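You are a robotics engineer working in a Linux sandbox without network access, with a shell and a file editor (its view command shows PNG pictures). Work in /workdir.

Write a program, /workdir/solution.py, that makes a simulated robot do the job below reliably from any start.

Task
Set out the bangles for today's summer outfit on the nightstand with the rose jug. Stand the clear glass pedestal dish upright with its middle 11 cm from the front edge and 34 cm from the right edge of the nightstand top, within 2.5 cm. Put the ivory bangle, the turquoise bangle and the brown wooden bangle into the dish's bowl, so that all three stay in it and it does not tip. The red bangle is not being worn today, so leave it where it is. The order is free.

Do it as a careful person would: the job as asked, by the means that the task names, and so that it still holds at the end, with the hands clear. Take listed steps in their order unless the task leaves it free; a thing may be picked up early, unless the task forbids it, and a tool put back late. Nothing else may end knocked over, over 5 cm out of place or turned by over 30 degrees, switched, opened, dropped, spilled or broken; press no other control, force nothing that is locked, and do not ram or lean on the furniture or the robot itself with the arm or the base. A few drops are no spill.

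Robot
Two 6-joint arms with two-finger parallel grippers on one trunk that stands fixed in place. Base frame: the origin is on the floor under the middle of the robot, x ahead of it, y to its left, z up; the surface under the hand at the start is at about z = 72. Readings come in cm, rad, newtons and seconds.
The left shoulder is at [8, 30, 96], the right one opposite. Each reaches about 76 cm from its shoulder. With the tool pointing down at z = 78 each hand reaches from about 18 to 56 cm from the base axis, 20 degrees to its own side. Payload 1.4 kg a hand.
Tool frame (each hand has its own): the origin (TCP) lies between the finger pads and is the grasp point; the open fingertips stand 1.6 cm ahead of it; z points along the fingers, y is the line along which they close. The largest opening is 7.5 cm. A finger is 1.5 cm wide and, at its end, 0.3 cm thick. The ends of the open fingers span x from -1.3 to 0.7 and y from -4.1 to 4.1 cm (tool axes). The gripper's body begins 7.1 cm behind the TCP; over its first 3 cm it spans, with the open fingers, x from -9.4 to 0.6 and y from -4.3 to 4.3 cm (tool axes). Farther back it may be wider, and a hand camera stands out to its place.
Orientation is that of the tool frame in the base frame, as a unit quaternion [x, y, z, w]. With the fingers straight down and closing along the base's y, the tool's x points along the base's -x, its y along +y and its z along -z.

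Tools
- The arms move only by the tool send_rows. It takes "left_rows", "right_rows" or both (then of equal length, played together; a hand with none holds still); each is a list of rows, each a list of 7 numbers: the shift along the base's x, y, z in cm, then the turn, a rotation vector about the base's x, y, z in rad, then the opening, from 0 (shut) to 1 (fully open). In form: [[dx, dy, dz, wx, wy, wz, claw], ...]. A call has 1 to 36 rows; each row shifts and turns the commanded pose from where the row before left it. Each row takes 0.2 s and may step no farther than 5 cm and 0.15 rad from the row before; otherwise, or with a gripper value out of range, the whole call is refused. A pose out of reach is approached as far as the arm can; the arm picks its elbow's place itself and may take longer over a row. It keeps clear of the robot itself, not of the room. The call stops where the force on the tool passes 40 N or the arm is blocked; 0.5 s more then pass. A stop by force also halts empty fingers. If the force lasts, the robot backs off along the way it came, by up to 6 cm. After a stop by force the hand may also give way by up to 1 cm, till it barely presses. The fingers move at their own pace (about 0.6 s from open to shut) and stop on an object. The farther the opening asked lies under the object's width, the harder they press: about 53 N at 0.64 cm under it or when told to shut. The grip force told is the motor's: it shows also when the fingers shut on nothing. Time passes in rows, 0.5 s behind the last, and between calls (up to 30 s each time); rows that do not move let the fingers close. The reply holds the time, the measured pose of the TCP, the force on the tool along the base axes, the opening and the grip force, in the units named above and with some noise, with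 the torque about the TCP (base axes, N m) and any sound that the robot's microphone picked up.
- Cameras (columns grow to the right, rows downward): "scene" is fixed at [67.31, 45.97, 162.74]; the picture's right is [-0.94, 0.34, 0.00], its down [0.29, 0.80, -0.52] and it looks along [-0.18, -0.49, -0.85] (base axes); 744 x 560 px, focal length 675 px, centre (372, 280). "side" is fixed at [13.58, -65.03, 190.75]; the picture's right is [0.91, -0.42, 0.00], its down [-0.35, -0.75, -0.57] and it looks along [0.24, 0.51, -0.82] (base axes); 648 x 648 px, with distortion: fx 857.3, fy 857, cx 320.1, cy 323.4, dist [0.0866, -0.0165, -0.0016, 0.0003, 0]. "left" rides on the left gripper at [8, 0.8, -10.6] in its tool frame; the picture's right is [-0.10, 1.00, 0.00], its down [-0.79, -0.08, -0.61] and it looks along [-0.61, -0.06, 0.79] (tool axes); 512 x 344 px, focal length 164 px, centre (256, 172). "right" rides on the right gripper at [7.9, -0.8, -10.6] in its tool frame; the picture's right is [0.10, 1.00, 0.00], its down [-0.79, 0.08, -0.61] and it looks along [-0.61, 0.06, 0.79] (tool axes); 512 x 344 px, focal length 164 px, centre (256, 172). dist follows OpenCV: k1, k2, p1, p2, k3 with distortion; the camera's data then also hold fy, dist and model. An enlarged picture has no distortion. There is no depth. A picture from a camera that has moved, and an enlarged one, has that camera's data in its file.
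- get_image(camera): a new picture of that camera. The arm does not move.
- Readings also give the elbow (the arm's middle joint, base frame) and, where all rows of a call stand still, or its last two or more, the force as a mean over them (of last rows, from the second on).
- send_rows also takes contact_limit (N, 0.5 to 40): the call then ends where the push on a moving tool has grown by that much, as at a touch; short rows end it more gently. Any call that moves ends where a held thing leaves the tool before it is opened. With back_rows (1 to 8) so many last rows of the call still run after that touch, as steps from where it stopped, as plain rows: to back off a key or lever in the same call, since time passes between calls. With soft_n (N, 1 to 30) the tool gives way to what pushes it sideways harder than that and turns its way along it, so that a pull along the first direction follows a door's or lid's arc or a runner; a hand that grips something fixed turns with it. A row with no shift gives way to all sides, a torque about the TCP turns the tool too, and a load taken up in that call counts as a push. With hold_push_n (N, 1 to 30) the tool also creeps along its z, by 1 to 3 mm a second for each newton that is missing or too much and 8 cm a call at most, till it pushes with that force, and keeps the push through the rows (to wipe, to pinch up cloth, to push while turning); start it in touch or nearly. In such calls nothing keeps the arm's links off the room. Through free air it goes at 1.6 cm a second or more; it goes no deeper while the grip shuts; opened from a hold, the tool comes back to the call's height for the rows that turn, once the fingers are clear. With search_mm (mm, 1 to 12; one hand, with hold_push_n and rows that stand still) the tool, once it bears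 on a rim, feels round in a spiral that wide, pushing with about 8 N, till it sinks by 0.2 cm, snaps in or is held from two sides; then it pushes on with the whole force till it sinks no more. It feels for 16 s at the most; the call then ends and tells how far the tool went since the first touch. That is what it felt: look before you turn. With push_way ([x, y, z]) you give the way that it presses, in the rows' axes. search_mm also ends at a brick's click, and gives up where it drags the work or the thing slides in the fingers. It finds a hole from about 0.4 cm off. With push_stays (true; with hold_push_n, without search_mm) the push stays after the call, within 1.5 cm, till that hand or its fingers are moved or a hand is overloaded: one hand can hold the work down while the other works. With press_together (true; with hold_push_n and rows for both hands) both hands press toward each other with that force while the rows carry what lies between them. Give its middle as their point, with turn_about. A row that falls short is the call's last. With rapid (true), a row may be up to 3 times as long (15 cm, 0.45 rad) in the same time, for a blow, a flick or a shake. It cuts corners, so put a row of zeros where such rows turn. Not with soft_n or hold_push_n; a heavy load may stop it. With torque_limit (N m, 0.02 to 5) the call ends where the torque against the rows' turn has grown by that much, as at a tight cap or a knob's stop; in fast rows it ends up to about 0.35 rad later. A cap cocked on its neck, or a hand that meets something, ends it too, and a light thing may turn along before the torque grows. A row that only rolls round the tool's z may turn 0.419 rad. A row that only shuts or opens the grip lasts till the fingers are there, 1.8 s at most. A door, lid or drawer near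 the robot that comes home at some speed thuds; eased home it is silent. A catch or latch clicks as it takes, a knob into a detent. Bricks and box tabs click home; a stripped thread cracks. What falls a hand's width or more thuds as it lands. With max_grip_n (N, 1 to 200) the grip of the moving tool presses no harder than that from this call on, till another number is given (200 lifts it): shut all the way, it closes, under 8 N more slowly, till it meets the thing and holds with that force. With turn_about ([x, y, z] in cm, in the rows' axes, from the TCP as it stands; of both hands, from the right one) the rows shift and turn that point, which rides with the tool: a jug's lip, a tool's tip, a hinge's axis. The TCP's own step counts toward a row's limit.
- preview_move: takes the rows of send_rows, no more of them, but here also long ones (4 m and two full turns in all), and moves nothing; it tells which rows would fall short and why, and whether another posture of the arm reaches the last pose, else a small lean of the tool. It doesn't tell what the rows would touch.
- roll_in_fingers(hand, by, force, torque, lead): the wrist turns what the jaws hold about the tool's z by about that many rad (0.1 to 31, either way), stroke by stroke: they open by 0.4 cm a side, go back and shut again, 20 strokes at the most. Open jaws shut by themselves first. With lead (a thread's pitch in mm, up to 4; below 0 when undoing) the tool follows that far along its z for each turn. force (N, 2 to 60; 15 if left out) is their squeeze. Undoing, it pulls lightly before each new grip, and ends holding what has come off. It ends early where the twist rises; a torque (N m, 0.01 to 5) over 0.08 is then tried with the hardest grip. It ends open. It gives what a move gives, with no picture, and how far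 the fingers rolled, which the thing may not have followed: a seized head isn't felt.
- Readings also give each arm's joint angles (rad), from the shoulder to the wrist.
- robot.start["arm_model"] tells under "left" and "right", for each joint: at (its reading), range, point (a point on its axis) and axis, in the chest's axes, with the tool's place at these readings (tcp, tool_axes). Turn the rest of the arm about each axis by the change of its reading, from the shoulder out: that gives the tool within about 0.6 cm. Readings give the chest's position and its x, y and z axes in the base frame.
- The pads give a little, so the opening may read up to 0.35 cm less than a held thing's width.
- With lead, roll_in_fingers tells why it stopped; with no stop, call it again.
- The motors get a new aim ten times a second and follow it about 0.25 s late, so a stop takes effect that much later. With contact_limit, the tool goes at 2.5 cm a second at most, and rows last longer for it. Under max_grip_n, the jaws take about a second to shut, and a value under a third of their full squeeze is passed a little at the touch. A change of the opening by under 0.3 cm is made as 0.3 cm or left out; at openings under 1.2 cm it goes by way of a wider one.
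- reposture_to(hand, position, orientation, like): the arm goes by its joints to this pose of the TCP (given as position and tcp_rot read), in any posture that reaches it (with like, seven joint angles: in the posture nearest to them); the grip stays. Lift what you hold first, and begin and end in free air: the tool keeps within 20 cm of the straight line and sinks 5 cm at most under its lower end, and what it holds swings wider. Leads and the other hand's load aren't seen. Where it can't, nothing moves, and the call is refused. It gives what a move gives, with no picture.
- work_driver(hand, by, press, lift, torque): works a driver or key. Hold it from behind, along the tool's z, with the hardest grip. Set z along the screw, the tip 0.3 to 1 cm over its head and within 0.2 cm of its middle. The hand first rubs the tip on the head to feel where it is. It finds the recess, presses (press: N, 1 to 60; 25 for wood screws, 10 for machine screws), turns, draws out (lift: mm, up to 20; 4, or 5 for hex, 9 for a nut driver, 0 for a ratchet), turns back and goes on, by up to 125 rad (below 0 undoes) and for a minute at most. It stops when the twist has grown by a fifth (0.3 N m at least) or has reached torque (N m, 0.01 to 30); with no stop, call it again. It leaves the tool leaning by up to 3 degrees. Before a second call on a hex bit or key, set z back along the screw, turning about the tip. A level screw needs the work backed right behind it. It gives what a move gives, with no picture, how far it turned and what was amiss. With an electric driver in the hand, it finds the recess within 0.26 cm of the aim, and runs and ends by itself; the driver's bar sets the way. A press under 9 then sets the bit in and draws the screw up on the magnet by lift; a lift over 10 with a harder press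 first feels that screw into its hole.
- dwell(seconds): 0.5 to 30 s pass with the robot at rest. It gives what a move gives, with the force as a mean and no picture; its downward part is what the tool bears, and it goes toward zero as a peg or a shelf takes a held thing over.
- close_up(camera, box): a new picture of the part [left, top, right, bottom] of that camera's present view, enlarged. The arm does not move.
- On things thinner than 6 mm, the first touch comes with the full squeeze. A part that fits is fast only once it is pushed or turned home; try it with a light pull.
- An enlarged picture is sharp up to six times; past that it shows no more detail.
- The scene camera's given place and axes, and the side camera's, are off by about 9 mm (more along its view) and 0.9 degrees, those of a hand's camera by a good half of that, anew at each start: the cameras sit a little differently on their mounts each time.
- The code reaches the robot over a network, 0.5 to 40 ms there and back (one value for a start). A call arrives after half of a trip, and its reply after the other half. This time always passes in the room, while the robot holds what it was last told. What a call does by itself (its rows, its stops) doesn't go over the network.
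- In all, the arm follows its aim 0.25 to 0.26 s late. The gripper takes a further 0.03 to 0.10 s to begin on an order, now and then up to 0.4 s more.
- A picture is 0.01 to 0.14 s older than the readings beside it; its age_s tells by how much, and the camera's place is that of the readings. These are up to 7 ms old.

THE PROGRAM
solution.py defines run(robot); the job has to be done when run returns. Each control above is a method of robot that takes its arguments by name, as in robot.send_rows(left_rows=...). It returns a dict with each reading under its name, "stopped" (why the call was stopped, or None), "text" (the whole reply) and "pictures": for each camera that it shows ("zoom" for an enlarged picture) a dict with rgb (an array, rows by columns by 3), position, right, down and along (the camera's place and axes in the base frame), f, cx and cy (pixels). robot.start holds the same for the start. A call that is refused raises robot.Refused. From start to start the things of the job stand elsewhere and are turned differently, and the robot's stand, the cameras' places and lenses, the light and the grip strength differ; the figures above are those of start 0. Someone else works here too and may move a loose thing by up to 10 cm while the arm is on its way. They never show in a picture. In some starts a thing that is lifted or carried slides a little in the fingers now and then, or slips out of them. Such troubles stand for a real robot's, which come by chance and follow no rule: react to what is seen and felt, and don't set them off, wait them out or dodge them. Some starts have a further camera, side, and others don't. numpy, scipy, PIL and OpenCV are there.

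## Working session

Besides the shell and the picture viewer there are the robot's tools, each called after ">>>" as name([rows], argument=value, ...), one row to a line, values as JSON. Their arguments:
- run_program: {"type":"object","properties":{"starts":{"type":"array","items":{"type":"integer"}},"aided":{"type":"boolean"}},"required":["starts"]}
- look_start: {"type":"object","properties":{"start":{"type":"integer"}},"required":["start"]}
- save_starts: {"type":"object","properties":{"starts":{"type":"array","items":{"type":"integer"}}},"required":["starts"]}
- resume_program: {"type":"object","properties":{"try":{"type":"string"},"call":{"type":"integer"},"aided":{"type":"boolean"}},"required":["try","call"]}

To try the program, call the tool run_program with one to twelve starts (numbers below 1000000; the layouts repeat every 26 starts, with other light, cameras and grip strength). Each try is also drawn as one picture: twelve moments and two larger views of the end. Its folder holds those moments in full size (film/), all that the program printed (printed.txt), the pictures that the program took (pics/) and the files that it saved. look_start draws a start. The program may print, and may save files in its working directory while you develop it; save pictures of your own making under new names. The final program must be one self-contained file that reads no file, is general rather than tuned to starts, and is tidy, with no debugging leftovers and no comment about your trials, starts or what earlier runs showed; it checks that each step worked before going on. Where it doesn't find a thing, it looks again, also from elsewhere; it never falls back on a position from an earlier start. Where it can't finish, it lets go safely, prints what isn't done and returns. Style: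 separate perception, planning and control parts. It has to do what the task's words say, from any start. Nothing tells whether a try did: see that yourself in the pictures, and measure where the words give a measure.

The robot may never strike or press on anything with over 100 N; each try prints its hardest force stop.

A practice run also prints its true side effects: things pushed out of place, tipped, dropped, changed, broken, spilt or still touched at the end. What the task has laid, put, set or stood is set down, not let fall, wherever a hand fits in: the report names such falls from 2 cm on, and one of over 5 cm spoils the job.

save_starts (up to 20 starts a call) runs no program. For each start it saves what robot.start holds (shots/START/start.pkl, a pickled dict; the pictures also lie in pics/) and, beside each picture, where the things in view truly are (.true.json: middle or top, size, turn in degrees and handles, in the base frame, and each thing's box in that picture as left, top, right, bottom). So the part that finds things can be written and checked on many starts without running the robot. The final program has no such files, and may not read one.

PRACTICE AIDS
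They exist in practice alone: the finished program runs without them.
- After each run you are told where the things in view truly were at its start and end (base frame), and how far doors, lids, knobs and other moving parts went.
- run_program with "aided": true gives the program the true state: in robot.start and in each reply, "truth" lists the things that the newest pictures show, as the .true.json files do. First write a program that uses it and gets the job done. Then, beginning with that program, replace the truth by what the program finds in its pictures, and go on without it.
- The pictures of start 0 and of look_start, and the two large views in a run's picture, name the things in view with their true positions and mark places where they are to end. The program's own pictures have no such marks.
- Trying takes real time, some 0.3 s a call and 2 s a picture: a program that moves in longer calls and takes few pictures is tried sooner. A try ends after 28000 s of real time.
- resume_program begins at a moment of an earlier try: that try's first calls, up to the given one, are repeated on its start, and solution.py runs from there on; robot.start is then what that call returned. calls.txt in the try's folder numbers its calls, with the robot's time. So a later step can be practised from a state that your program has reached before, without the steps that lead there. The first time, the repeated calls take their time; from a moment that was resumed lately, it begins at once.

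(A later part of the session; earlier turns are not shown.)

```bash
cd /workdir/dev; cat lib.py | sed -n 1,520p
```

```text
"""Stands the glass pedestal dish on its place and lays three bangles into its bowl.

Perception fits the outlines of things of known shape to the pictures, which also corrects the
cameras' poses. Planning picks grasps and ways that keep clear of what was seen. Control moves
the soft arms by what the hand cameras measure. Lengths are in cm, angles in rad.
"""
from collections import Counter
from itertools import islice

import cv2
import numpy as np
from scipy import ndimage, sparse
from scipy.sparse.csgraph import dijkstra
from scipy.spatial import cKDTree
from scipy.spatial.transform import Rotation

UP = np.array([0.0, 0.0, 1.0])
TOP_Z = 72.0
GOAL_FROM_FRONT, GOAL_FROM_RIGHT = 11.0, 34.0
WORN = ("ivory bangle", "turquoise bangle", "wooden bangle")
LOOSE = ("dish", *WORN)


class Trouble(Exception):
    """A step did not work."""


# ==================================================================================== geometry

def norm(v):
    return np.linalg.norm(v, axis=-1)


def unit(v):
    return v / np.maximum(norm(v), 1e-9)[..., None]


def turn(vector):
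    return Rotation.from_rotvec(vector).as_matrix()


def turn_vector(matrix):
    return Rotation.from_matrix(matrix).as_rotvec()


def heading(angle):
    return np.stack([np.cos(angle), np.sin(angle), 0 * angle], -1)


def bearing(v):
    return np.arctan2(v[1], v[0])


def circle(count):
    return heading(np.linspace(0, 2 * np.pi, count, endpoint=False))


def steps(limit, step):
    count = round(limit / step)
    return step * np.arange(-count, count + 1)


def grid(*axes):
    return np.stack(np.meshgrid(*axes, indexing="ij"), -1).reshape(-1, len(axes))


def yaws(limit, step):
    return turn(steps(limit, step)[:, None] * UP)


def leans(limit, step):
    vectors = grid(steps(limit, step), steps(limit, step), [0])
    return turn(vectors[norm(vectors) < limit + 0.3 * step])


class Pose:
    """A place and axes, with what is expected of them and how firmly (3 shifts, 3 turns)."""

    def __init__(self, p=(0, 0, 0), R=None, spread=None):
        self.p = np.array(p, float)
        self.R = np.eye(3) if R is None else np.array(R, float)
        self.expect(spread)

    def expect(self, spread):
        """Takes the present pose as the expected one. With no spread, a fit leaves it alone."""
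        self.p0, self.R0 = self.p, self.R
        self.spread = None if spread is None else np.maximum(spread, 1e-4)

    def deviation(self):
        return Pose(self.p0, self.R0).step_to(self)

    def step_to(self, other):
        return np.r_[other.p - self.p, turn_vector(other.R @ self.R.T)]

    def nudge(self, step):
        self.p = self.p + step[:3]
        self.R = turn(step[3:]) @ self.R

    def to_world(self, points):
        return points @ self.R.T + self.p

    def to_own(self, points):
        return (points - self.p) @ self.R

    def __matmul__(self, other):
        return Pose(self.to_world(other.p), self.R @ other.R)

    def inverse(self):
        return Pose(-self.p @ self.R, self.R.T)

    def shifted(self, shift):
        return Pose(self.p + shift, self.R)

    def tilt(self):
        return np.arccos(min(abs(self.R[2, 2]), 1))


# ======================================================================== perception: pictures

def camera_pose(picture):
    axes = np.stack([picture["right"], picture["down"], picture["along"]], 1)
    return Pose(picture["position"], Rotation.from_matrix(axes).as_matrix())


def edge_quality(along, strength):
    """From 0 to 1: how well a gradient stands out of the grain and points the expected way."""
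    return (np.maximum(along, 0) ** 2 / (strength ** 2 + 3.0)) ** 3


class View:
    """A picture with its lens and its camera's pose.

    Edges are sought in a channel: "pale" and "vivid" for things that are paler or more vivid
    than what lies behind them, "any" for a change of colour either way.
    """

    def __init__(self, picture, camera):
        self.camera = camera
        self.rgb = np.ascontiguousarray(picture["rgb"], np.uint8)
        self.f = np.array([picture["f"], picture.get("fy", picture["f"])], float)
        self.centre = np.array([picture["cx"], picture["cy"]], float) - 0.5
        self.dist = picture.get("dist")
        self.size = np.array(self.rgb.shape[1::-1])
        self._slopes, self._maps = {}, {}

    def project(self, points):
        d = self.camera.to_own(points)
        n = np.where(d[..., 2:] > 0.5, d[..., :2] / np.maximum(d[..., 2:], 0.5), 9.0)
        if self.dist is not None:
            k1, k2, p1, p2, k3 = self.dist
            x, y = np.clip(n[..., 0], -1, 1), np.clip(n[..., 1], -1, 1)
            r = x * x + y * y
            g = 1 + r * (k1 + r * (k2 + r * k3))
            n = np.stack([x * g + 2 * p1 * x * y + p2 * (r + 2 * x * x),
                          y * g + p1 * (r + 2 * y * y) + 2 * p2 * x * y], -1)
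        return n * self.f + self.centre

    def shows(self, pixels):
        u, v = pixels[..., 0], pixels[..., 1]
        return (u > 2) & (v > 2) & (u < self.size[0] - 3) & (v < self.size[1] - 3)

    def across(self, normals):
        """The picture's direction across the edges that have these normals."""
        return unit((normals @ self.camera.R)[..., :2])

    def cm_per_pixel(self, point):
        return max(self.camera.to_own(point)[2], 3.0) / self.f[0]

    @staticmethod
    def sample(image, pixels):
        places = np.clip(pixels, -9, 9999).astype(np.float32).reshape(-1, pixels.shape[-2], 2)
        return cv2.remap(image, places, None, cv2.INTER_LINEAR).reshape(pixels.shape[:-1] + image.shape[2:])

    def slopes(self, channel):
        """A channel's gradient, in units of the picture's grain."""
        if channel not in self._slopes:
            red, green, blue = colours = np.moveaxis(self.rgb, 2, 0).astype(np.float32, order="C")
            greys = {"pale": [0.3 * green + 0.7 * blue], "vivid": [colours.max(0)], "any": colours}[channel]
            slopes = np.stack([np.dstack(np.gradient(cv2.GaussianBlur(np.sqrt(grey + 20), (0, 0), 1.2))[::-1])
                               for grey in greys])
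            slopes = np.take_along_axis(slopes, norm(slopes).argmax(0)[None, :, :, None], 0)[0]
            self._slopes[channel] = slopes / np.float32(max(np.percentile(norm(slopes), 35), 0.006))
        return self._slopes[channel]

    def edge_maps(self, channel, blur):
        """For each of 16 ways: how much better the edges near each pixel point that way than any other."""
        size = 2 * int(np.clip(round(blur), 1, 14)) + 1
        if self._maps.get(channel, [0])[0] != size:
            slopes = self.slopes(channel)
            strength = norm(slopes)
            disc = cv2.getStructuringElement(cv2.MORPH_ELLIPSE, (size, size))
            qualities = (edge_quality(-slopes @ way[:2], strength) for way in circle(16).astype(np.float32))
            maps = np.stack([cv2.dilate(cv2.blur((100 * quality).astype(np.uint8), (3, 3)), disc)
                             for quality in qualities]).view(np.int8)
            if channel == "any":
                maps = np.maximum(maps, np.roll(maps, 8, 0))
            self._maps[channel] = size, maps - maps.mean(0, np.float32).round().astype(np.int8)
        return self._maps[channel][1]

    def meet_edges(self, channel, blur, outlines, normals):
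        """How well each of many moved copies of one outline lies on edges, give or take blur pixels."""
        way = np.round(bearing(self.across(normals).T) * 8 / np.pi).astype(int) % 16
        pixels = self.project(outlines)
        u, v = np.moveaxis(np.clip(pixels + 0.5, 0, self.size - 1).astype(int), -1, 0)
        return (self.edge_maps(channel, blur)[way, v, u] * (self.shows(pixels) & normals.any(-1))).mean(-1) / 100

    def measure_edges(self, channel, points, normals, reach):
        """For each outline point: how far along its normal the picture's edge lies, and its quality."""
        offsets = np.linspace(-reach, reach, 33)
        pixels = self.project(points[:, None] + offsets[:, None] * normals[:, None])
        slopes = self.sample(self.slopes(channel), pixels)
        along = -(slopes * self.across(normals)[:, None]).sum(-1)
        if channel == "any":
            along = np.abs(along)
        before, here, after = along[:, :-2], along[:, 1:-1], along[:, 2:]
        peaks = (here >= before) & (here > after)
        quality = (edge_quality(along, norm(slopes)) * self.shows(pixels))[:, 1:-1] * peaks
        best = (quality * np.abs(here) ** 0.3 * np.exp(-2 * (offsets[1:-1] / reach) ** 2)).argmax(1)
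        at = np.arange(len(points)), best
        fine = 0.5 * (before - after)[at] / np.minimum((before - 2 * here + after)[at], -1e-6)
        return offsets[best + 1] + np.clip(fine, -0.5, 0.5) * (offsets[1] - offsets[0]), quality[at]


# ========================================================================== perception: shapes
# outline(eye) gives the points of a shape's edges as seen from eye, and normals that are square
# to the lines of sight and point to the darker side (zero for an edge that is not to be sought).
# slack is how exact the outline is, and bulk lists the convex parts that the shape fills. All is
# in the shape's own frame.

def strokes(starts, ends, count):
    """Points spread along straight lines, and the lines' directions there."""
    runs = np.subtract(ends, starts)
    share = ((np.arange(count) + 0.5) / count)[:, None, None]
    return (starts + share * runs).reshape(-1, 3), np.tile(runs, (count, 1))


def sight_normals(points, tangents, toward, eye):
    normals = unit(np.cross(tangents, points - eye))
    return normals * np.sign((normals * toward).sum(-1, keepdims=True))


def lathe(profile, count=48):
    """The corners of a turned body, from its (radius, height) pairs."""
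    return np.concatenate([radius * circle(count) + height * UP for radius, height in profile])


def octagon(depths, half, low, high, cut):
    """The corners of an octagonal slab in a photo frame that leans back along x."""
    side = [(half - cut, low), (half, low + cut), (half, high - cut), (half - cut, high)]
    corners = [(depth, way * y, z) for depth in depths for y, z in side for way in (1, -1)]
    return np.array(corners) @ turn([0, 0.208, 0]).T + 0.27 * UP


class Solid:
    """A shape of convex parts, each as its corners, a number of outline points and 1 if pale, -1 if dark."""
    channel = "pale"

    def __init__(self, slack, parts, unseen=()):
        self.slack, self.parts = slack, parts
        self.bulk = [corners for corners, _, _ in parts] + list(unseen)

    def outline(self, eye):
        return tuple(map(np.concatenate, zip(*(self.part_outline(eye, *part) for part in self.parts))))

    @staticmethod
    def part_outline(eye, corners, count, shade):
        middle = corners.mean(0)
        sight = unit(middle - eye)
        side = unit(np.cross(sight, UP + [1e-3, 0, 0]))
        seen = (corners - eye) @ np.stack([side, np.cross(sight, side), sight], 1)
        flat = seen[:, :2] / np.maximum(seen[:, 2:], 0.5)
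        loop = cv2.convexHull(flat.astype(np.float32), returnPoints=False).ravel()
        loop = np.r_[loop, loop[0]]
        lengths = np.r_[0, np.cumsum(norm(np.diff(flat[loop], axis=0)))]
        at = np.interp((np.arange(count) + 0.5) / count * lengths[-1], lengths, np.arange(len(loop)))
        starts = corners[loop[at.astype(int)]]
        runs = corners[loop[at.astype(int) + 1]] - starts
        points = starts + runs * (at % 1)[:, None]
        return points, sight_normals(points, runs, shade * (points - middle), eye)


class Torus:
    """A bangle; its origin is its middle."""
    slack = 0.06

    def __init__(self, radius, tube, channel):
        self.radius, self.tube, self.channel = radius, tube, channel
        self.bulk = [lathe([(radius + tube, -tube), (radius + tube, tube)])]

    def outline(self, eye):
        """Points spread evenly along what the ring itself does not hide of its outer and inner edge."""
        radial = circle(120)
        core = self.radius * radial - eye
        normals = np.multiply.outer([1, -1], unit(np.cross(np.cross(UP, radial), core)))
        points = core + self.tube * normals
        sights = unit(points)
        free = (norm(core) ** 2 - (sights @ core.T) ** 2).min(-1) > 0.95 * self.tube ** 2
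        lengths = np.cumsum(free * norm(np.roll(sights, 1, 1) - np.roll(sights, -1, 1)))
        picks = np.searchsorted(lengths, (np.arange(80) + 0.5) / 80 * lengths[-1])
        return eye + points.reshape(-1, 3)[picks], normals.reshape(-1, 3)[picks]


class Corner:
    """The front and the right edge of the nightstand's top; they run along its y and its x.

    The right edge counts only from over the top: from outside, the moulding under it looks the same.
    """
    channel, slack, bulk = "pale", 0.15, []
    MOULDING = 0.3

    def outline(self, eye):
        front = strokes([[-self.MOULDING, 2, 0]], [[-self.MOULDING, 66, 0]], 48)
        right = strokes([[2, 0, 0]], [[36, 0, 0]], 32)
        points, tangents = map(np.concatenate, zip(front, right))
        counts = np.repeat([True, eye[1] > 0], (48, 32))
        return points, counts[:, None] * sight_normals(points, tangents, [20, 30, 0] - points, eye)


class Fingers:
    """The edges of the two fingers in the tool's frame, at one opening."""
    channel, slack = "any", 0.04
    LINES = ([[0.85, 0.17, 1.38], [0.84, 0.61, -1.39], [0.87, 2.0, -4.88]],
             [[0.66, -0.1, 0.0], [0.58, 0.4, -5.2]],
             [[-0.4, 0.0, 1.3], [-1.64, 0.01, 0.53], [-2.87, 0.07, -1.43]])

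    def __init__(self, gap):
        pieces = np.array([pair for line in self.LINES for pair in zip(line, line[1:])]) + [0, gap / 2, 0]
        pieces = np.concatenate([pieces, pieces * [1, -1, 1]])
        self.points, self.tangents = strokes(pieces[:, 0], pieces[:, 1], 10)

    def outline(self, eye):
        return self.points, unit(np.cross(self.tangents, self.points - eye))


CORNER = Corner()
RIM_RADIUS, RIM_HEIGHT, WALL_SLOPE = 5.38, 12.79, 1.01
BOWL = [(1.2, 7.83), (1.72, 8.1), (2.24, 8.46), (2.77, 8.92), (3.29, 9.48), (3.81, 10.14), (4.33, 10.91),
        (4.86, 11.79), (RIM_RADIUS, RIM_HEIGHT)]
DISH = Solid(0.08, [(lathe(BOWL), 56, 1), (lathe([(3.15, 0), (3.15, 0.44)]), 40, 1)], [lathe([(1, 0), (1, 8)])])
PHOTO_FRAME = Solid(0.15, [(octagon((0, 1.27), 7.25, 0, 18.93, 3.4), 48, 1),
                           (octagon((0.52,), 3.9, 3.46, 15.47, 1.53), 24, -1)],
                    [np.array([(x, y, z) for x, z in ((1.5, 0), (9.5, 0), (4, 13)) for y in (-2, 2)])])
JUG = Solid(0.2, [(lathe([(2.8, 0.3), (4.8, 2.5), (5.7, 4.5), (5.25, 6.5), (4.15, 8.5)]), 40, 1),
                  (lathe([(4.42, 14.0)]), 24, -1)], [lathe([(4.2, 8.5), (5.5, 14), (3, 16.5)])])
LAMP = Solid(0.2, [(lathe([(5.15, 0.2), (6.85, 2.5), (7.25, 5.5), (6.73, 8.5), (5.42, 11.5), (2.9, 14.5)]), 40, 1),
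                   (lathe([(8.7, 17.55), (8.25, 34.8)]), 48, 1)])
BANGLE, LIFTED_BANGLE = Torus(3.35, 0.51, "vivid"), Torus(3.35, 0.51, "any")
BANGLES = {**dict.fromkeys(WORN, BANGLE), "red bangle": Torus(3.56, 0.61, "vivid")}


# ========================================================================= perception: fitting

class Thing(Pose):
    """A shape at a pose."""

    def __init__(self, shape, p=(0, 0, 0), R=None, spread=None):
        super().__init__(p, R, spread)
        self.shape = shape

    def outline(self, view):
        points, normals = self.shape.outline(self.to_own(view.camera.p))
        return self.to_world(points), normals @ self.R.T

    def edges(self, view, reach):
        """Its outline in a view, the measured offsets from it, their quality and their error."""
        points, normals = self.outline(view)
        error = np.hypot(self.shape.slack, 0.5 * view.cm_per_pixel(points.mean(0)))
        offsets, quality = view.measure_edges(self.shape.channel, points, normals, max(reach, 3 * error))
        return points, normals, offsets, quality, error

    def support(self, view):
        """The share of its outline that the view confirms."""
        _, _, offsets, quality, error = self.edges(view, 0)
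        return float(np.mean(quality * np.exp(-0.5 * (offsets / (1.3 * error)) ** 2)))

    def confirmation(self, views):
        """Its support from the two cameras that show it best."""
        supports = {view.camera: self.support(view) for view in sorted(views, key=self.support)}
        return np.prod(sorted(supports.values())[-2:]) ** 0.5


class Sight:
    """The line along which a camera saw the middle of a thing."""

    def __init__(self, camera, point):
        self.camera, self.way = camera, unit(camera.to_own(point))


def miss(thing, sight, _):
    """Like Thing.edges, for how far a line of sight passes from a thing's middle."""
    side = unit(np.cross(sight.way, [1, 0, 0]))
    normals = np.stack([side, np.cross(sight.way, side)]) @ sight.camera.R.T
    return np.tile(thing.p, (2, 1)), normals, normals @ (sight.camera.p - thing.p), np.ones(2), 0.25


def fit(sightings, reaches, cameras=True, measure=Thing.edges):
    """Moves the loose ones among the things and cameras till the outlines lie on the pictures' edges.

    sightings is a list of (thing, view); reaches tells how far each round looks for edges.
    """
    poses = [thing for thing, _ in sightings] + [view.camera for _, view in sightings if cameras]
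    loose = list(dict.fromkeys(pose for pose in poses if pose.spread is not None))
    if not loose:
        return
    firmness = np.concatenate([pose.spread for pose in loose]) ** -2.0
    for reach in reaches:
        rows, data = [], []
        for thing, view in sightings:
            points, normals, offsets, quality, error = measure(thing, view, reach)
            block = np.zeros((len(points), len(loose), 6))
            for pose, sign in ((thing, 1), (view.camera, -1)):
                if pose in loose:
                    block[:, loose.index(pose)] = sign * np.hstack([normals, np.cross(points - pose.p, normals)])
            rows.append(block.reshape(len(points), -1))
            data.append(np.stack([offsets, quality, np.full(len(points), error)]))
        rows, (offsets, quality, error) = np.concatenate(rows), np.concatenate(data, 1)
        pull = firmness * np.concatenate([pose.deviation() for pose in loose])
        step = np.zeros(len(firmness))
        for width in (0.8, 0.5, 0.3, 0.2):
            scale = np.maximum(width * reach, 2 * error)
            weighted = rows.T * (0.5 * quality / error ** 2 / (1 + ((offsets - rows @ step) / scale) ** 2) ** 2)
            step = np.linalg.solve(weighted @ rows + np.diag(firmness), weighted @ offsets - pull)
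        for pose, part in zip(loose, step.reshape(-1, 6)):
            pose.nudge(part)


def search(shape, views, places, axes, spread, slop, count, pivot=(0, 0, 0)):
    """Tries a shape at all places and with all axes; gives the best tries, fitted, the best first.

    pivot is the point of the shape that is put at the places; slop is about their spacing.
    """
    scores = np.zeros((len(axes), len(places)))
    cells = np.unique((places - places.min(0)) // 8, axis=0, return_inverse=True)[1].ravel()
    for view in views:
        blur = slop / view.cm_per_pixel(places.mean(0))
        for cell, k in np.ndindex(cells.max() + 1, len(axes)):
            block = places[cells == cell]
            points, normals = Thing(shape, block.mean(0) - axes[k] @ pivot, axes[k]).outline(view)
            outlines = points + (block - block.mean(0))[:, None]
            scores[k, cells == cell] += view.meet_edges(shape.channel, blur, outlines, normals)
    found = []
    for _ in range(count):
        k, at = np.unravel_index(scores.argmax(), scores.shape)
        scores[:, norm(places - places[at]) < 4 * slop] = -np.inf
        found.append(Thing(shape, places[at] - axes[k] @ pivot, axes[k], spread))
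        fit([(found[-1], view) for view in views], slop * np.array([1.6, 1.2, 0.8, 0.6]), cameras=False)
    return sorted(found, key=lambda thing: -sum(map(thing.support, views)))


def align(view, things):
    """Corrects a view's camera by things whose places are known."""
    camera, span = view.camera, 2.5 * view.camera.spread[3]
    vectors = grid(steps(span, span / 6), steps(span, span / 6), steps(span, span / 3)) @ camera.R.T
    turns, scores = turn(vectors), -0.5 * (norm(vectors) / span) ** 2
    for thing in things:
        points, normals = thing.outline(view)
        outlines = (points - camera.p) @ turns + camera.p
        scores += len(points) * view.meet_edges(thing.shape.channel, 0.12 * span * view.f[0], outlines, normals)
    camera.R = turns[scores.argmax()] @ camera.R
    fit([(thing, view) for thing in things], (1.2, 0.8, 0.6, 0.4))


def find_mount(pictures, gaps, nominal):
    """Where a hand's camera truly sits in the tool's frame, and how well the fingers confirm that."""
    mount = Pose(nominal.p, nominal.R, [0.6] * 3 + [0.005] * 3)
    sightings = [(Thing(Fingers(gap)), View(picture, mount)) for picture, gap in zip(pictures, gaps)]
    shifts = grid(steps(1.5, 0.1), steps(1.5, 0.1), steps(2.4, 0.16)) @ mount.R.T
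    scores = np.zeros(len(shifts))
    for fingers, view in sightings:
        points, normals = fingers.outline(view)
        blur = 0.08 / view.cm_per_pixel(fingers.p)
        scores += np.concatenate([view.meet_edges("any", blur, points - part[:, None], normals)
                                  for part in np.array_split(shifts, 30)])
    mount.p = mount.p + shifts[scores.argmax()]
    fit(sightings, (0.3, 0.2, 0.15, 0.15))
    return Pose(mount.p, mount.R), min(fingers.support(view) for fingers, view in sightings)


GRIP = np.array([0, 0, 1.0])  # the middle of a pinch, in the tool's frame
# For each held shape: the middle of its band or wall, and how far that can slide down between the pads.
CORES = {LIFTED_BANGLE: BANGLE.radius * circle(360),
         DISH: lathe(np.linspace(BOWL[-3], BOWL[-1], 20) - [0.15, 0], 360)}
SLIDES = {LIFTED_BANGLE: np.arange(-0.9, 0.7, 0.3), DISH: np.arange(-0.25, 2.1, 0.25)}


def find_held(thing, view):
    """A held thing as it now sits in the fingers. It and the view's camera are in the tool's frame.

    A ring that is tipped the other way looks much the same, so a larger turn needs clearer evidence.
    """
    same = Thing(thing.shape, thing.p, thing.R, [0.1] * 3 + [0.03] * 3)
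    fit([(same, view)], (0.3, 0.2, 0.2))
    merits, core = {same: same.support(view)}, CORES[thing.shape]
    pivot, down = core[norm(core - thing.to_own(GRIP)).argmin()], unit(-thing.R[:, 2] * [1, 0, 1])
    places = GRIP + grid(SLIDES[thing.shape], steps(1.2, 0.3)) @ [down, np.cross(down, [0, 1, 0])]
    for axes in (thing.R @ leans(limit, 0.12) for limit in (0.12, 0.25, 0.6)):
        for slid in search(thing.shape, [view], places, axes, [0.5, 0.15, 0.5] + [0.1] * 3, 0.2, 3, pivot):
            if norm(slid.to_world(pivot) - places).min() < 0.4:
                merits[slid] = slid.support(view) / (1.15 + 0.75 * norm(turn_vector(slid.R @ same.R.T)))
    return max(merits, key=merits.get)


# ======================================================================= perception: the scene

ON_TOP = [1, 1, 0.04, 0, 0, 0]
TOP_PLACES = grid(np.arange(28, 82, 0.7), np.arange(-50, 50, 0.7), [TOP_Z])
STANDING = {
    "nightstand": (CORNER, grid(np.arange(20, 54, 0.6), np.arange(-58, -18, 0.6), [TOP_Z]), yaws(0.125, 0.025)),
    "photo frame": (PHOTO_FRAME, TOP_PLACES, yaws(0.6, 0.15)),
    "jug": (JUG, TOP_PLACES, yaws(0, 1)),
    "lamp": (LAMP, TOP_PLACES, yaws(0, 1)),
    "dish": (DISH, TOP_PLACES, yaws(0, 1)),
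}
CONFIRMED, LIKELY = 0.35, 0.26  # shares of an outline that the pictures have to show
LEAST_SHIFT = 0.8  # a smaller shift of a thing in one view is put down to the camera's place


def colour_of(bangle, views):
    """The name of the bangle whose colour shows within this outline.
```

```bash
cd /workdir/dev; cat lib.py | sed -n 520,960p
```

```text
    Glare makes any bangle pale, so of the views that show it well the one with the deepest colour counts.
    """
    supports, colours = [bangle.support(view) for view in views], []
    for view, support in zip(views, supports):
        pixels = view.project(bangle.to_world(bangle.shape.radius * circle(40)))
        if support >= 0.75 * max(supports):
            colours.append(np.median(view.sample(view.rgb, pixels)[view.shows(pixels)], 0) + 1)
    red, green, blue = min(colours, key=lambda colour: colour.min() / colour.max())
    if green > 1.25 * red:
        return "turquoise bangle"
    if min(red, green, blue) > 0.68 * max(red, green, blue):
        return "ivory bangle"
    return "wooden bangle" if green - blue > 0.18 * (red - min(green, blue)) else "red bangle"


def is_seen(name, thing, views):
    return thing.confirmation(views) > CONFIRMED and (name not in BANGLES or colour_of(thing, views) == name)


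def spot_bangles(views):
    """The bangles that lie on the top, the clearest first, each with its name."""
    places = grid(np.arange(24, 80, 0.45), np.arange(-52, 52, 0.45), [TOP_Z + BANGLE.tube])
    spread = ON_TOP if len(views) > 1 else [1.5] * 3 + [0.06] * 3
    rings = search(BANGLE, views, places, yaws(0, 1), spread, 0.4, 8)
    return [(colour_of(ring, views), ring) for ring in rings if max(map(ring.support, views)) > 0.42]


def lying_bangle(name, place, spread=None):
    return Thing(BANGLES[name], [*place[:2], TOP_Z + BANGLES[name].tube], spread=spread)


def first_bangles(views):
    """Finds the bangles in each view alone, and corrects the cameras till their lines of sight meet."""
    spots = [(name, ring, view) for view in views for name, ring in spot_bangles([view])]
    bangles, sightings = {}, []
    for name in dict.fromkeys(name for name, _, _ in spots):
        named = [(ring, view) for other, ring, view in spots if other == name]
        places = np.array([ring.p0 for ring, _ in named])
        supports = np.array([ring.support(view) - 0.3 for ring, view in named])
        middle = places[(np.exp(-(norm(places - places[:, None]) / 5) ** 2) @ supports).argmax()]
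        bangles[name] = lying_bangle(name, middle, [9, 9, 0, 0, 0, 0])
        sightings += [(bangles[name], Sight(view.camera, ring.p))
                      for ring, view in named if norm(ring.p0 - middle) < 10]
    fit(sightings, (10, 8, 5, 3, 2), measure=miss)
    return {name: lying_bangle(name, ring.p) for name, ring in bangles.items()}


class Scene:
    """What is known of the nightstand and the things on it."""

    def __init__(self):
        self.things = {}
        self.in_bowl = {}

    def on_top(self, offsets):
        """The places on the top that lie so far from its front and its right edge."""
        top = self.things["nightstand"]
        return offsets @ top.R[:, :2].T + [*top.p[:2], TOP_Z]

    @property
    def goal(self):
        return self.on_top(np.array([GOAL_FROM_FRONT, GOAL_FROM_RIGHT]))

    def dish_error(self):
        return norm((self.things["dish"].p - self.goal)[:2])

    def missing(self):
        return [name for name in (*STANDING, *WORN) if name not in self.things and name not in self.in_bowl]

    def pile_height(self):
        """How high the bangles in the bowl reach above the dish's foot."""
        return max([ring.p[2] + 0.5 * BANGLE.radius * np.sin(ring.tilt()) + BANGLE.tube
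                    for ring in self.in_bowl.values()], default=0)

    def update(self, views, least=CONFIRMED):
        """Checks the known things against these views, and seeks those that are not where they were."""
        known = dict(self.things)
        things = known or first_bangles(views)
        for view in views:
            align(view, things.values())
        self.things = {name: thing for name, thing in things.items()
                       if name == "nightstand" or is_seen(name, thing, views)}
        self.refit(views, known)
        for name, (shape, places, axes) in STANDING.items():
            if name not in self.things:
                thing = search(shape, views, places, axes, ON_TOP[:5] + [0.1 * (len(axes) > 1)], 0.5, 4)[0]
                if thing.confirmation(views) > least:
                    self.things[name] = thing
                    self.refit(views, known)
                elif name in known and name != "dish":
                    self.things[name] = known[name]
        if not all(name in self.things for name in BANGLES):
            for name, ring in spot_bangles(views):
                apart = all(norm(ring.p - other.p) > 3 for other in self.things.values())
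                if name not in self.things and apart and is_seen(name, ring, views):
                    self.things[name] = lying_bangle(name, ring.p)
                    self.in_bowl.pop(name, None)
            self.refit(views, known)

    def refit(self, views, known):
        """Fits the cameras and the things together; landmarks that are known already stay put."""
        for name, thing in self.things.items():
            if thing is not known.get(name) or name in LOOSE:
                thing.expect(ON_TOP[:5] + [0.1 * (thing.shape in (CORNER, PHOTO_FRAME))])
        fit([(thing, view) for thing in self.things.values() for view in views], (1.0, 0.7, 0.5, 0.4, 0.3))
        for thing in self.things.values():
            thing.expect(None)

    def track(self, name, whole, close):
        """Measures a thing and a hand's camera from nearby; tells whether the thing is about where it was."""
        old = self.things[name]
        places = old.p + grid(steps(2, 0.25), steps(2, 0.25), [0])
        thing = search(old.shape, [close], places, [old.R], [0.3] * 3 + [0.02] * 3, 0.25, 2)[0]
        whole.camera.p = whole.camera.p + (old.p - thing.p) * UP
        thing = Thing(old.shape, [*thing.p[:2], old.p[2]], old.R, [0.5, 0.5, 0.04, 0, 0, 0])
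        thing.p0 = old.p
        fit([(thing, close)] + [(other, whole) for other in self.things.values() if other is not old],
            (0.5, 0.4, 0.3, 0.2))
        thing.expect(None)
        if thing.support(close) < LIKELY:
            return False
        if norm(thing.p - old.p) > LEAST_SHIFT:
            self.things[name] = thing
        else:
            whole.camera.p = whole.camera.p + old.p - thing.p
        return True

    def find_moved(self, views):
        """Notes the loose things that these views show at a new place, and gives their names.

        A thing that is hidden by an arm counts as not moved.
        """
        for view in views:
            align(view, self.things.values())
        moved = {}
        for name, old in self.things.items():
            if name in LOOSE and not is_seen(name, old, views):
                places = old.p + grid(steps(12, 0.5), steps(12, 0.5), [0])
                for new in search(old.shape, views, places, [old.R], ON_TOP, 0.5, 4):
                    if norm(new.p - old.p) > 2 and is_seen(name, new, views):
                        moved.setdefault(name, Thing(old.shape, new.p))
        self.things.update(moved)
        return list(moved)

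    def find_in_bowl(self, name, views):
        """Seeks a bangle on top of what lies in the bowl; tells whether it is there."""
        dish = self.things["dish"]
        low = max(self.pile_height() + 0.2, RIM_HEIGHT - 2.2)
        places = dish.p + grid(steps(1.8, 0.3), steps(1.8, 0.3), low + np.arange(0, 2, 0.3))
        for ring in search(LIFTED_BANGLE, views, places, leans(0.45, 0.15), [0.5] * 3 + [0.1] * 3, 0.2, 4):
            best = max(views, key=ring.support)
            if ring.support(best) > CONFIRMED and colour_of(ring, [best]) == name:
                self.in_bowl[name] = ring.shifted(-dish.p)
                return True
        return False


# ==================================================================================== planning

DISH_LIFT = 1.4
LEAST_CLEARANCE = -0.5  # the balls that stand for the hand are that much larger than it
HEELS = np.array([[-9.4, -4.3, -7.1], [-9.4, 4.3, -7.1]])  # the corners of the gripper that dip as it leans out


def tool_axes(azimuth, pitch):
    """The tool's axes when it points down and leans out toward azimuth by pitch."""
    z = np.sin(pitch) * heading(azimuth) - np.cos(pitch) * UP
    y = heading(azimuth + np.pi / 2)
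    return np.stack([np.cross(y, z), y, z], 1)


def upright(tool, held):
    """The least turn of the tool's axes with which a held thing is level."""
    normal = (tool @ held).R[:, 2]
    axis = np.cross(normal * np.sign(normal[2]), UP)
    return turn(unit(axis) * np.arcsin(min(norm(axis), 1))) @ tool.R


def placing(tool, held, place):
    """The pose, turned about as tool is, that holds a thing's origin at place, level as far as the top allows."""
    for back in np.arange(0, 1, 0.05):
        axes = upright(tool, held) @ turn([0, back, 0])
        pose = Pose(place - axes @ held.p, axes)
        if pose.to_world(HEELS)[:, 2].min() > TOP_Z + 0.8:
            break
    return pose


class Kinematics:
    """An arm's joints, from the model that the robot tells."""

    def __init__(self, start, side):
        model = start["arm_model"][side]
        chest = Pose(start["chest position"], np.array(start["chest axes"]).T)
        live = [i for i, (low, high) in enumerate(model["range"]) if high > low]
        self.rest = np.array(model["at"])[live]
        self.range = np.array(model["range"])[live] + [0.06, -0.06]
        self.points = chest.to_world(np.array(model["point"])[live])
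        self.axes = unit(np.array(model["axis"])[live] @ chest.R.T)
        self.tool = chest @ Pose(model["tcp"], Rotation.from_matrix(np.array(model["tool_axes"]).T).as_matrix())
        self.base = self.points[0]

    def forward(self, angles):
        """The tool's pose, and how it shifts and turns with each joint."""
        link, points, axes = Pose(), [], []
        for point, axis, rotation in zip(self.points, self.axes, turn(self.axes * (angles - self.rest)[:, None])):
            points.append(link.to_world(point))
            axes.append(link.R @ axis)
            link = link @ Pose(point - rotation @ point, rotation)
        tool = link @ self.tool
        return tool, np.hstack([np.cross(axes, tool.p - points), axes]).T

    def inverse(self, pose):
        """Joint angles for a pose, or None where it is out of reach."""
        angles, weights = self.rest, np.repeat([1, 20], 3)
        for _ in range(30):
            tool, jacobian = self.forward(angles)
            error, jacobian = weights * tool.step_to(pose), weights[:, None] * jacobian
            if norm(error) < 0.05:
                return angles
            step = np.linalg.solve(jacobian.T @ jacobian + np.eye(len(angles)), jacobian.T @ error)
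            angles = np.clip(angles + step * min(1, 0.4 / np.abs(step).max()), *self.range.T)
        return None

    def reaches(self, pose, spare):
        """Whether a pose is in reach, with so much to spare for the soft joints."""
        farther = spare * (heading(bearing(pose.p - self.base)) + UP)
        return self.inverse(pose.shifted(farther)) is not None and self.inverse(pose) is not None


# Balls (x, y, z, radius) that fill the half open hand, its wrist and its camera, in the tool's frame.
HAND_BALLS = np.array(
    [(x, way * y, z, radius) for way in (1, -1) for x, y, z, radius in (
        (0, 1.8, 0.8, 1.0), (-0.9, 1.8, -1.5, 1.8), (-1.8, 2.2, -4.6, 2.6), (-6.0, 2.2, -5.4, 2.6),
        (-1.6, 2.2, -8.6, 2.8), (-7.2, 2.2, -8.6, 2.8))]
    + [(-4.3, 0, -12, 3.6), (-4.3, 0, -16, 3.6), (-4.3, 0, -21, 4.8), (-9.5, 0, -20.5, 5),
       (3.5, 0, -12, 1.8), (8.8, 0, -11.6, 2.6)])
LOAD_POINTS = {DISH: lathe([(RIM_RADIUS, RIM_HEIGHT), (3.5, 9.7), (3.15, 0)], 14),
               LIFTED_BANGLE: lathe([(BANGLE.radius + BANGLE.tube, -0.3)], 14)}


def balls(held=None):
    """The hand's balls, with those of a thing that it holds."""
    if held is None:
        return HAND_BALLS
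    points = held.to_world(LOAD_POINTS[held.shape])
    return np.vstack([HAND_BALLS, np.c_[points, np.full(len(points), 0.3)]])


class Room:
    """How far each place is from the things on the top and from the wall behind them."""
    CELL, LOW, SIZE = 0.75, np.array([12, -66, 70.0]), np.array([110, 176, 76])
    MARGIN = 4.0

    def __init__(self, scene, *without):
        random = np.random.default_rng(0)
        free, wall = np.ones(self.SIZE, bool), 0
        for name, thing in scene.things.items():
            for corners in thing.shape.bulk:
                ends = corners[random.integers(len(corners), size=(2, 3000))]
                points = thing.to_world(strokes(*ends, 12)[0])
                cells = np.clip(np.round((points - self.LOW) / self.CELL).astype(int), 0, self.SIZE - 1)
                wall = max(wall, cells[:, 0].max() + 4)
                if name not in without:
                    free[tuple(cells.T)] = False
        free[min(wall, self.SIZE[0] - 1):] = False
        self.distances = self.CELL * ndimage.distance_transform_edt(free)

    def distance(self, points):
        cells = np.moveaxis((points - self.LOW) / self.CELL, -1, 0)
        return ndimage.map_coordinates(self.distances, cells, order=1, mode="nearest")

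    def clearance(self, body, places, axes):
        return (self.distance(places[..., None, :] + body[:, :3] @ np.swapaxes(axes, -1, -2)) - body[:, 3]).min(-1)

    def crowding(self, clearance):
        return np.maximum(self.MARGIN - clearance, 0) ** 2 + 20 * np.maximum(1 - clearance, 0)

    def hidden(self, thing, eye):
        """The share of a thing's outline that other things hide from eye."""
        points = thing.to_world(thing.shape.outline(thing.to_own(eye))[0])
        return np.mean(self.distance(np.linspace(eye[None], points, 40)).min(0) < 0.4)

    def way(self, body, start, end, rise):
        """Poses that lead from start to end clear of the things, with the way's cost and least clearance.

        The way stays between the heights of its ends, or at most rise above them.
        """
        low, high = np.minimum(start.p, end.p) - [4, 14, 0], np.maximum(start.p, end.p) + [2, 14, rise]
        lattice = grid(*(np.linspace(a, b, round((b - a) / 1.2) + 1) for a, b in zip(low, high)))
        places = np.vstack([start.p, end.p, lattice])
        behind, ahead = norm(places - start.p) + 1e-6, norm(places - end.p)
        axes = turn((behind / (behind + ahead))[:, None] * turn_vector(end.R @ start.R.T)) @ start.R
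        clearance = self.clearance(body, places, axes)
        links = cKDTree(places).query_pairs(2.8, output_type="ndarray").T
        efforts = norm(places[links[0]] - places[links[1]]) * (1 + self.crowding(clearance)[links].mean(0)) + 0.1
        graph = sparse.csr_matrix((efforts, links), shape=(len(places),) * 2)
        costs, before = dijkstra(graph, directed=False, indices=0, return_predecessors=True)
        back = [1]
        while back[-1] != 0:
            back.append(before[back[-1]])
        return [Pose(places[i], axes[i]) for i in reversed(back[:-1])], costs[1], clearance[back].min()

    def stopover(self, body, start, end, distance):
        """A pose at a distance beside end, on the side of start as far as the things allow."""
        places = end.p + distance * circle(36)
        costs = self.crowding(self.clearance(body, places, end.R)) + norm((places - start.p)[:, :2])
        return Pose(places[costs.argmin()], end.R)


class Grasp:
    """A hand's plan for one thing: its pose at taking and at leaving it, and the way out of the first."""

    def __init__(self, key, hand, take, leave, out, cost):
        self.key, self.hand, self.take, self.leave, self.out, self.cost = key, hand, take, leave, out, cost


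def dish_grasps(scene, hand):
    """Pinches of the rim at a side, with the fingers flat on the bowl's wall."""
    dish, base = scene.things["dish"], hand.kinematics.base
    depth = 1.3 if scene.in_bowl else 1.9
    radial = bearing(dish.p - base)
    for around, lean, way in grid([0.6, 0.8, 1.0, 1.2, 1.4], [0.35, 0.6, 0.85, 1.1], [1, -1]):
        outward = heading(radial + np.pi + way * around)
        down = -np.cos(WALL_SLOPE) * outward - np.sin(WALL_SLOPE) * UP
        y = way * (np.cos(WALL_SLOPE) * UP - np.sin(WALL_SLOPE) * outward)
        z = np.cos(lean) * down + np.sin(lean) * way * np.cross(UP, outward)
        tips = dish.p + (RIM_RADIUS - 0.13) * outward + (RIM_HEIGHT - 0.1) * UP + depth * down
        take = Pose(tips - 1.6 * z, np.stack([np.cross(y, z), y, z], 1))
        swing = turn((bearing(scene.goal - base) - radial) * UP)
        leave = Pose(scene.goal + swing @ (take.p - dish.p), swing @ take.R)
        cost = 4 * abs(around - 1) + 8 * abs(lean - 0.5) + 15 * (lean > 1)
        yield Grasp(("dish", hand.side, around, lean, way), hand, take, leave, -z, cost)


def bangle_grasps(scene, hand, name, place):
    """Pinches of the band at a side, with one finger inside and the tips on the top."""
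    ring, base = scene.things[name], hand.kinematics.base
    for pitch, aside, way in grid([0.3, 0.42, 0.54, 0.66], steps(0.8, 0.4), [1, -1]):
        poses = []
        for middle, azimuth in ((ring.p, bearing(ring.p - base) + aside), (place, bearing(place - base))):
            axes = tool_axes(azimuth, pitch)
            height = 0.5 * np.sin(pitch) + 1.6 * np.cos(pitch) - BANGLE.tube
            poses.append(Pose(middle + way * BANGLE.radius * axes[:, 1] - 0.5 * heading(azimuth) + height * UP, axes))
        cost = 12 * abs(pitch - 0.3) + 4 * abs(aside) + 0.2 * norm(ring.p - base)
        yield Grasp((name, hand.side, pitch, aside, way), hand, *poses, UP, cost)


def workable(grasps, tries, taking, leaving, count):
    """The best few grasps that are in reach and keep clear; taking and leaving are rooms."""
    rated = []
    for grasp in grasps:
        poses = [(room, pose.shifted(back * grasp.out))
                 for room, pose in ((taking, grasp.take), (leaving, grasp.leave)) for back in (0, 4, 8)]
        clearance = np.array([room.clearance(HAND_BALLS, pose.p, pose.R) for room, pose in poses])
        if clearance.min() > 0:
            grasp.cost += taking.crowding(clearance).sum() + 3 * tries[grasp.key] ** 2
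            rated.append((grasp, [pose for _, pose in poses]))
    rated.sort(key=lambda entry: entry[0].cost)
    found = []
    for spare in (2, 0.5):
        found = found or list(islice((grasp for grasp, poses in rated if all(
            grasp.hand.kinematics.reaches(grasp.hand.as_read(pose), spare) for pose in poses)), count))
    return found


def plan_dish(scene, hands, tries):
    room, dish = Room(scene, "dish"), scene.things["dish"]
    grasps = [grasp for hand in hands for grasp in dish_grasps(scene, hand)]
    rated = []
    for grasp in workable(grasps, tries, room, room, 6):
        held = grasp.take.inverse() @ dish
        _, cost, clearance = room.way(balls(Thing(DISH, held.p, held.R)), grasp.take.shifted(DISH_LIFT * UP),
                                      grasp.leave.shifted(DISH_LIFT * UP), 0)
        if clearance > LEAST_CLEARANCE:
            hidden = room.hidden(dish, (grasp.take.shifted(4 * grasp.out) @ grasp.hand.mount).p)
            rated.append((grasp.cost + 0.3 * cost + 150 * hidden ** 2, grasp))
    if not rated:
        raise Trouble("no hand can take the dish to its place")
    return min(rated, key=lambda entry: entry[0])[1]


def plan_bangle(scene, hands, tries, name, place, *within):
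    """The best grasp for taking a bangle to place, which may lie within a thing; None if there is none."""
    grasps = [grasp for hand in hands for grasp in bangle_grasps(scene, hand, name, place)]
    found = workable(grasps, tries, Room(scene, name), Room(scene, name, *within), 1)
    return found[0] if found else None


def free_place(scene, near, *without):
    """Where a bangle can lie, close to near and out of the way of the dish."""
    width = max(scene.things["nightstand"].to_own(thing.p)[1] for thing in scene.things.values())
    places = scene.on_top(grid(np.arange(6, 17.0), np.arange(7, width + 1))) + BANGLE.tube * UP
    room = Room(scene, *without)
    tight = np.maximum(7 - room.distance(places), 0) + np.maximum(14 - norm(places - scene.goal), 0)
    return places[(20 * tight + norm((places - near)[:, :2])).argmin()]


# ============================================================================ control: one arm

FULL_GAP = 7.5
FRICTION = np.array([3.2, 10, 6.8, 6.5, 4.5, 3.6]) / 1000  # how far each moving joint trails its command
MOST_SAG = 4.5  # how far the tool may fall short of its command in free air
STIFFNESS = 3.0  # the least force with which the tool presses, in N for each cm that it is held back


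class Hand:
    """One arm: its readings, how its true pose differs from them, and what it holds."""

    def __init__(self, robot, side):
        self.robot, self.side = robot, side
        self.kinematics = Kinematics(robot.start, side)
        self.take_readings(robot.start)
        self.opening = FULL_GAP
        self.mount = self.read.inverse() @ camera_pose(robot.start["pictures"][side])
        self.error = Pose()
        self.doubt = 0.05
        self.trail = np.zeros(6)
        self.held = None
        self.out = None
        self.left = 1 if side == "left" else -1
        self.lookout = Pose([35, 23 * self.left, 100], tool_axes(-0.25 * self.left, 0.52))

    def take_readings(self, reply):
        axes = Rotation.from_quat(reply[self.side + "_tcp_rot"]).as_matrix()
        self.read = Pose(reply[self.side + "_position"], axes)
        self.gap = reply[self.side + "_finger_gap"]
        self.force = norm(reply[self.side + "_wrist_force"])

    @property
    def tool(self):
        return Pose(self.read.p + self.error.p, self.error.R @ self.read.R)

    def as_read(self, pose):
        return Pose(pose.p - self.error.p, self.error.R.T @ pose.R)

    def camera(self):
        pose = self.tool @ self.mount
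        pose.expect([0.6] * 3 + [self.doubt] * 3)
        return pose
```

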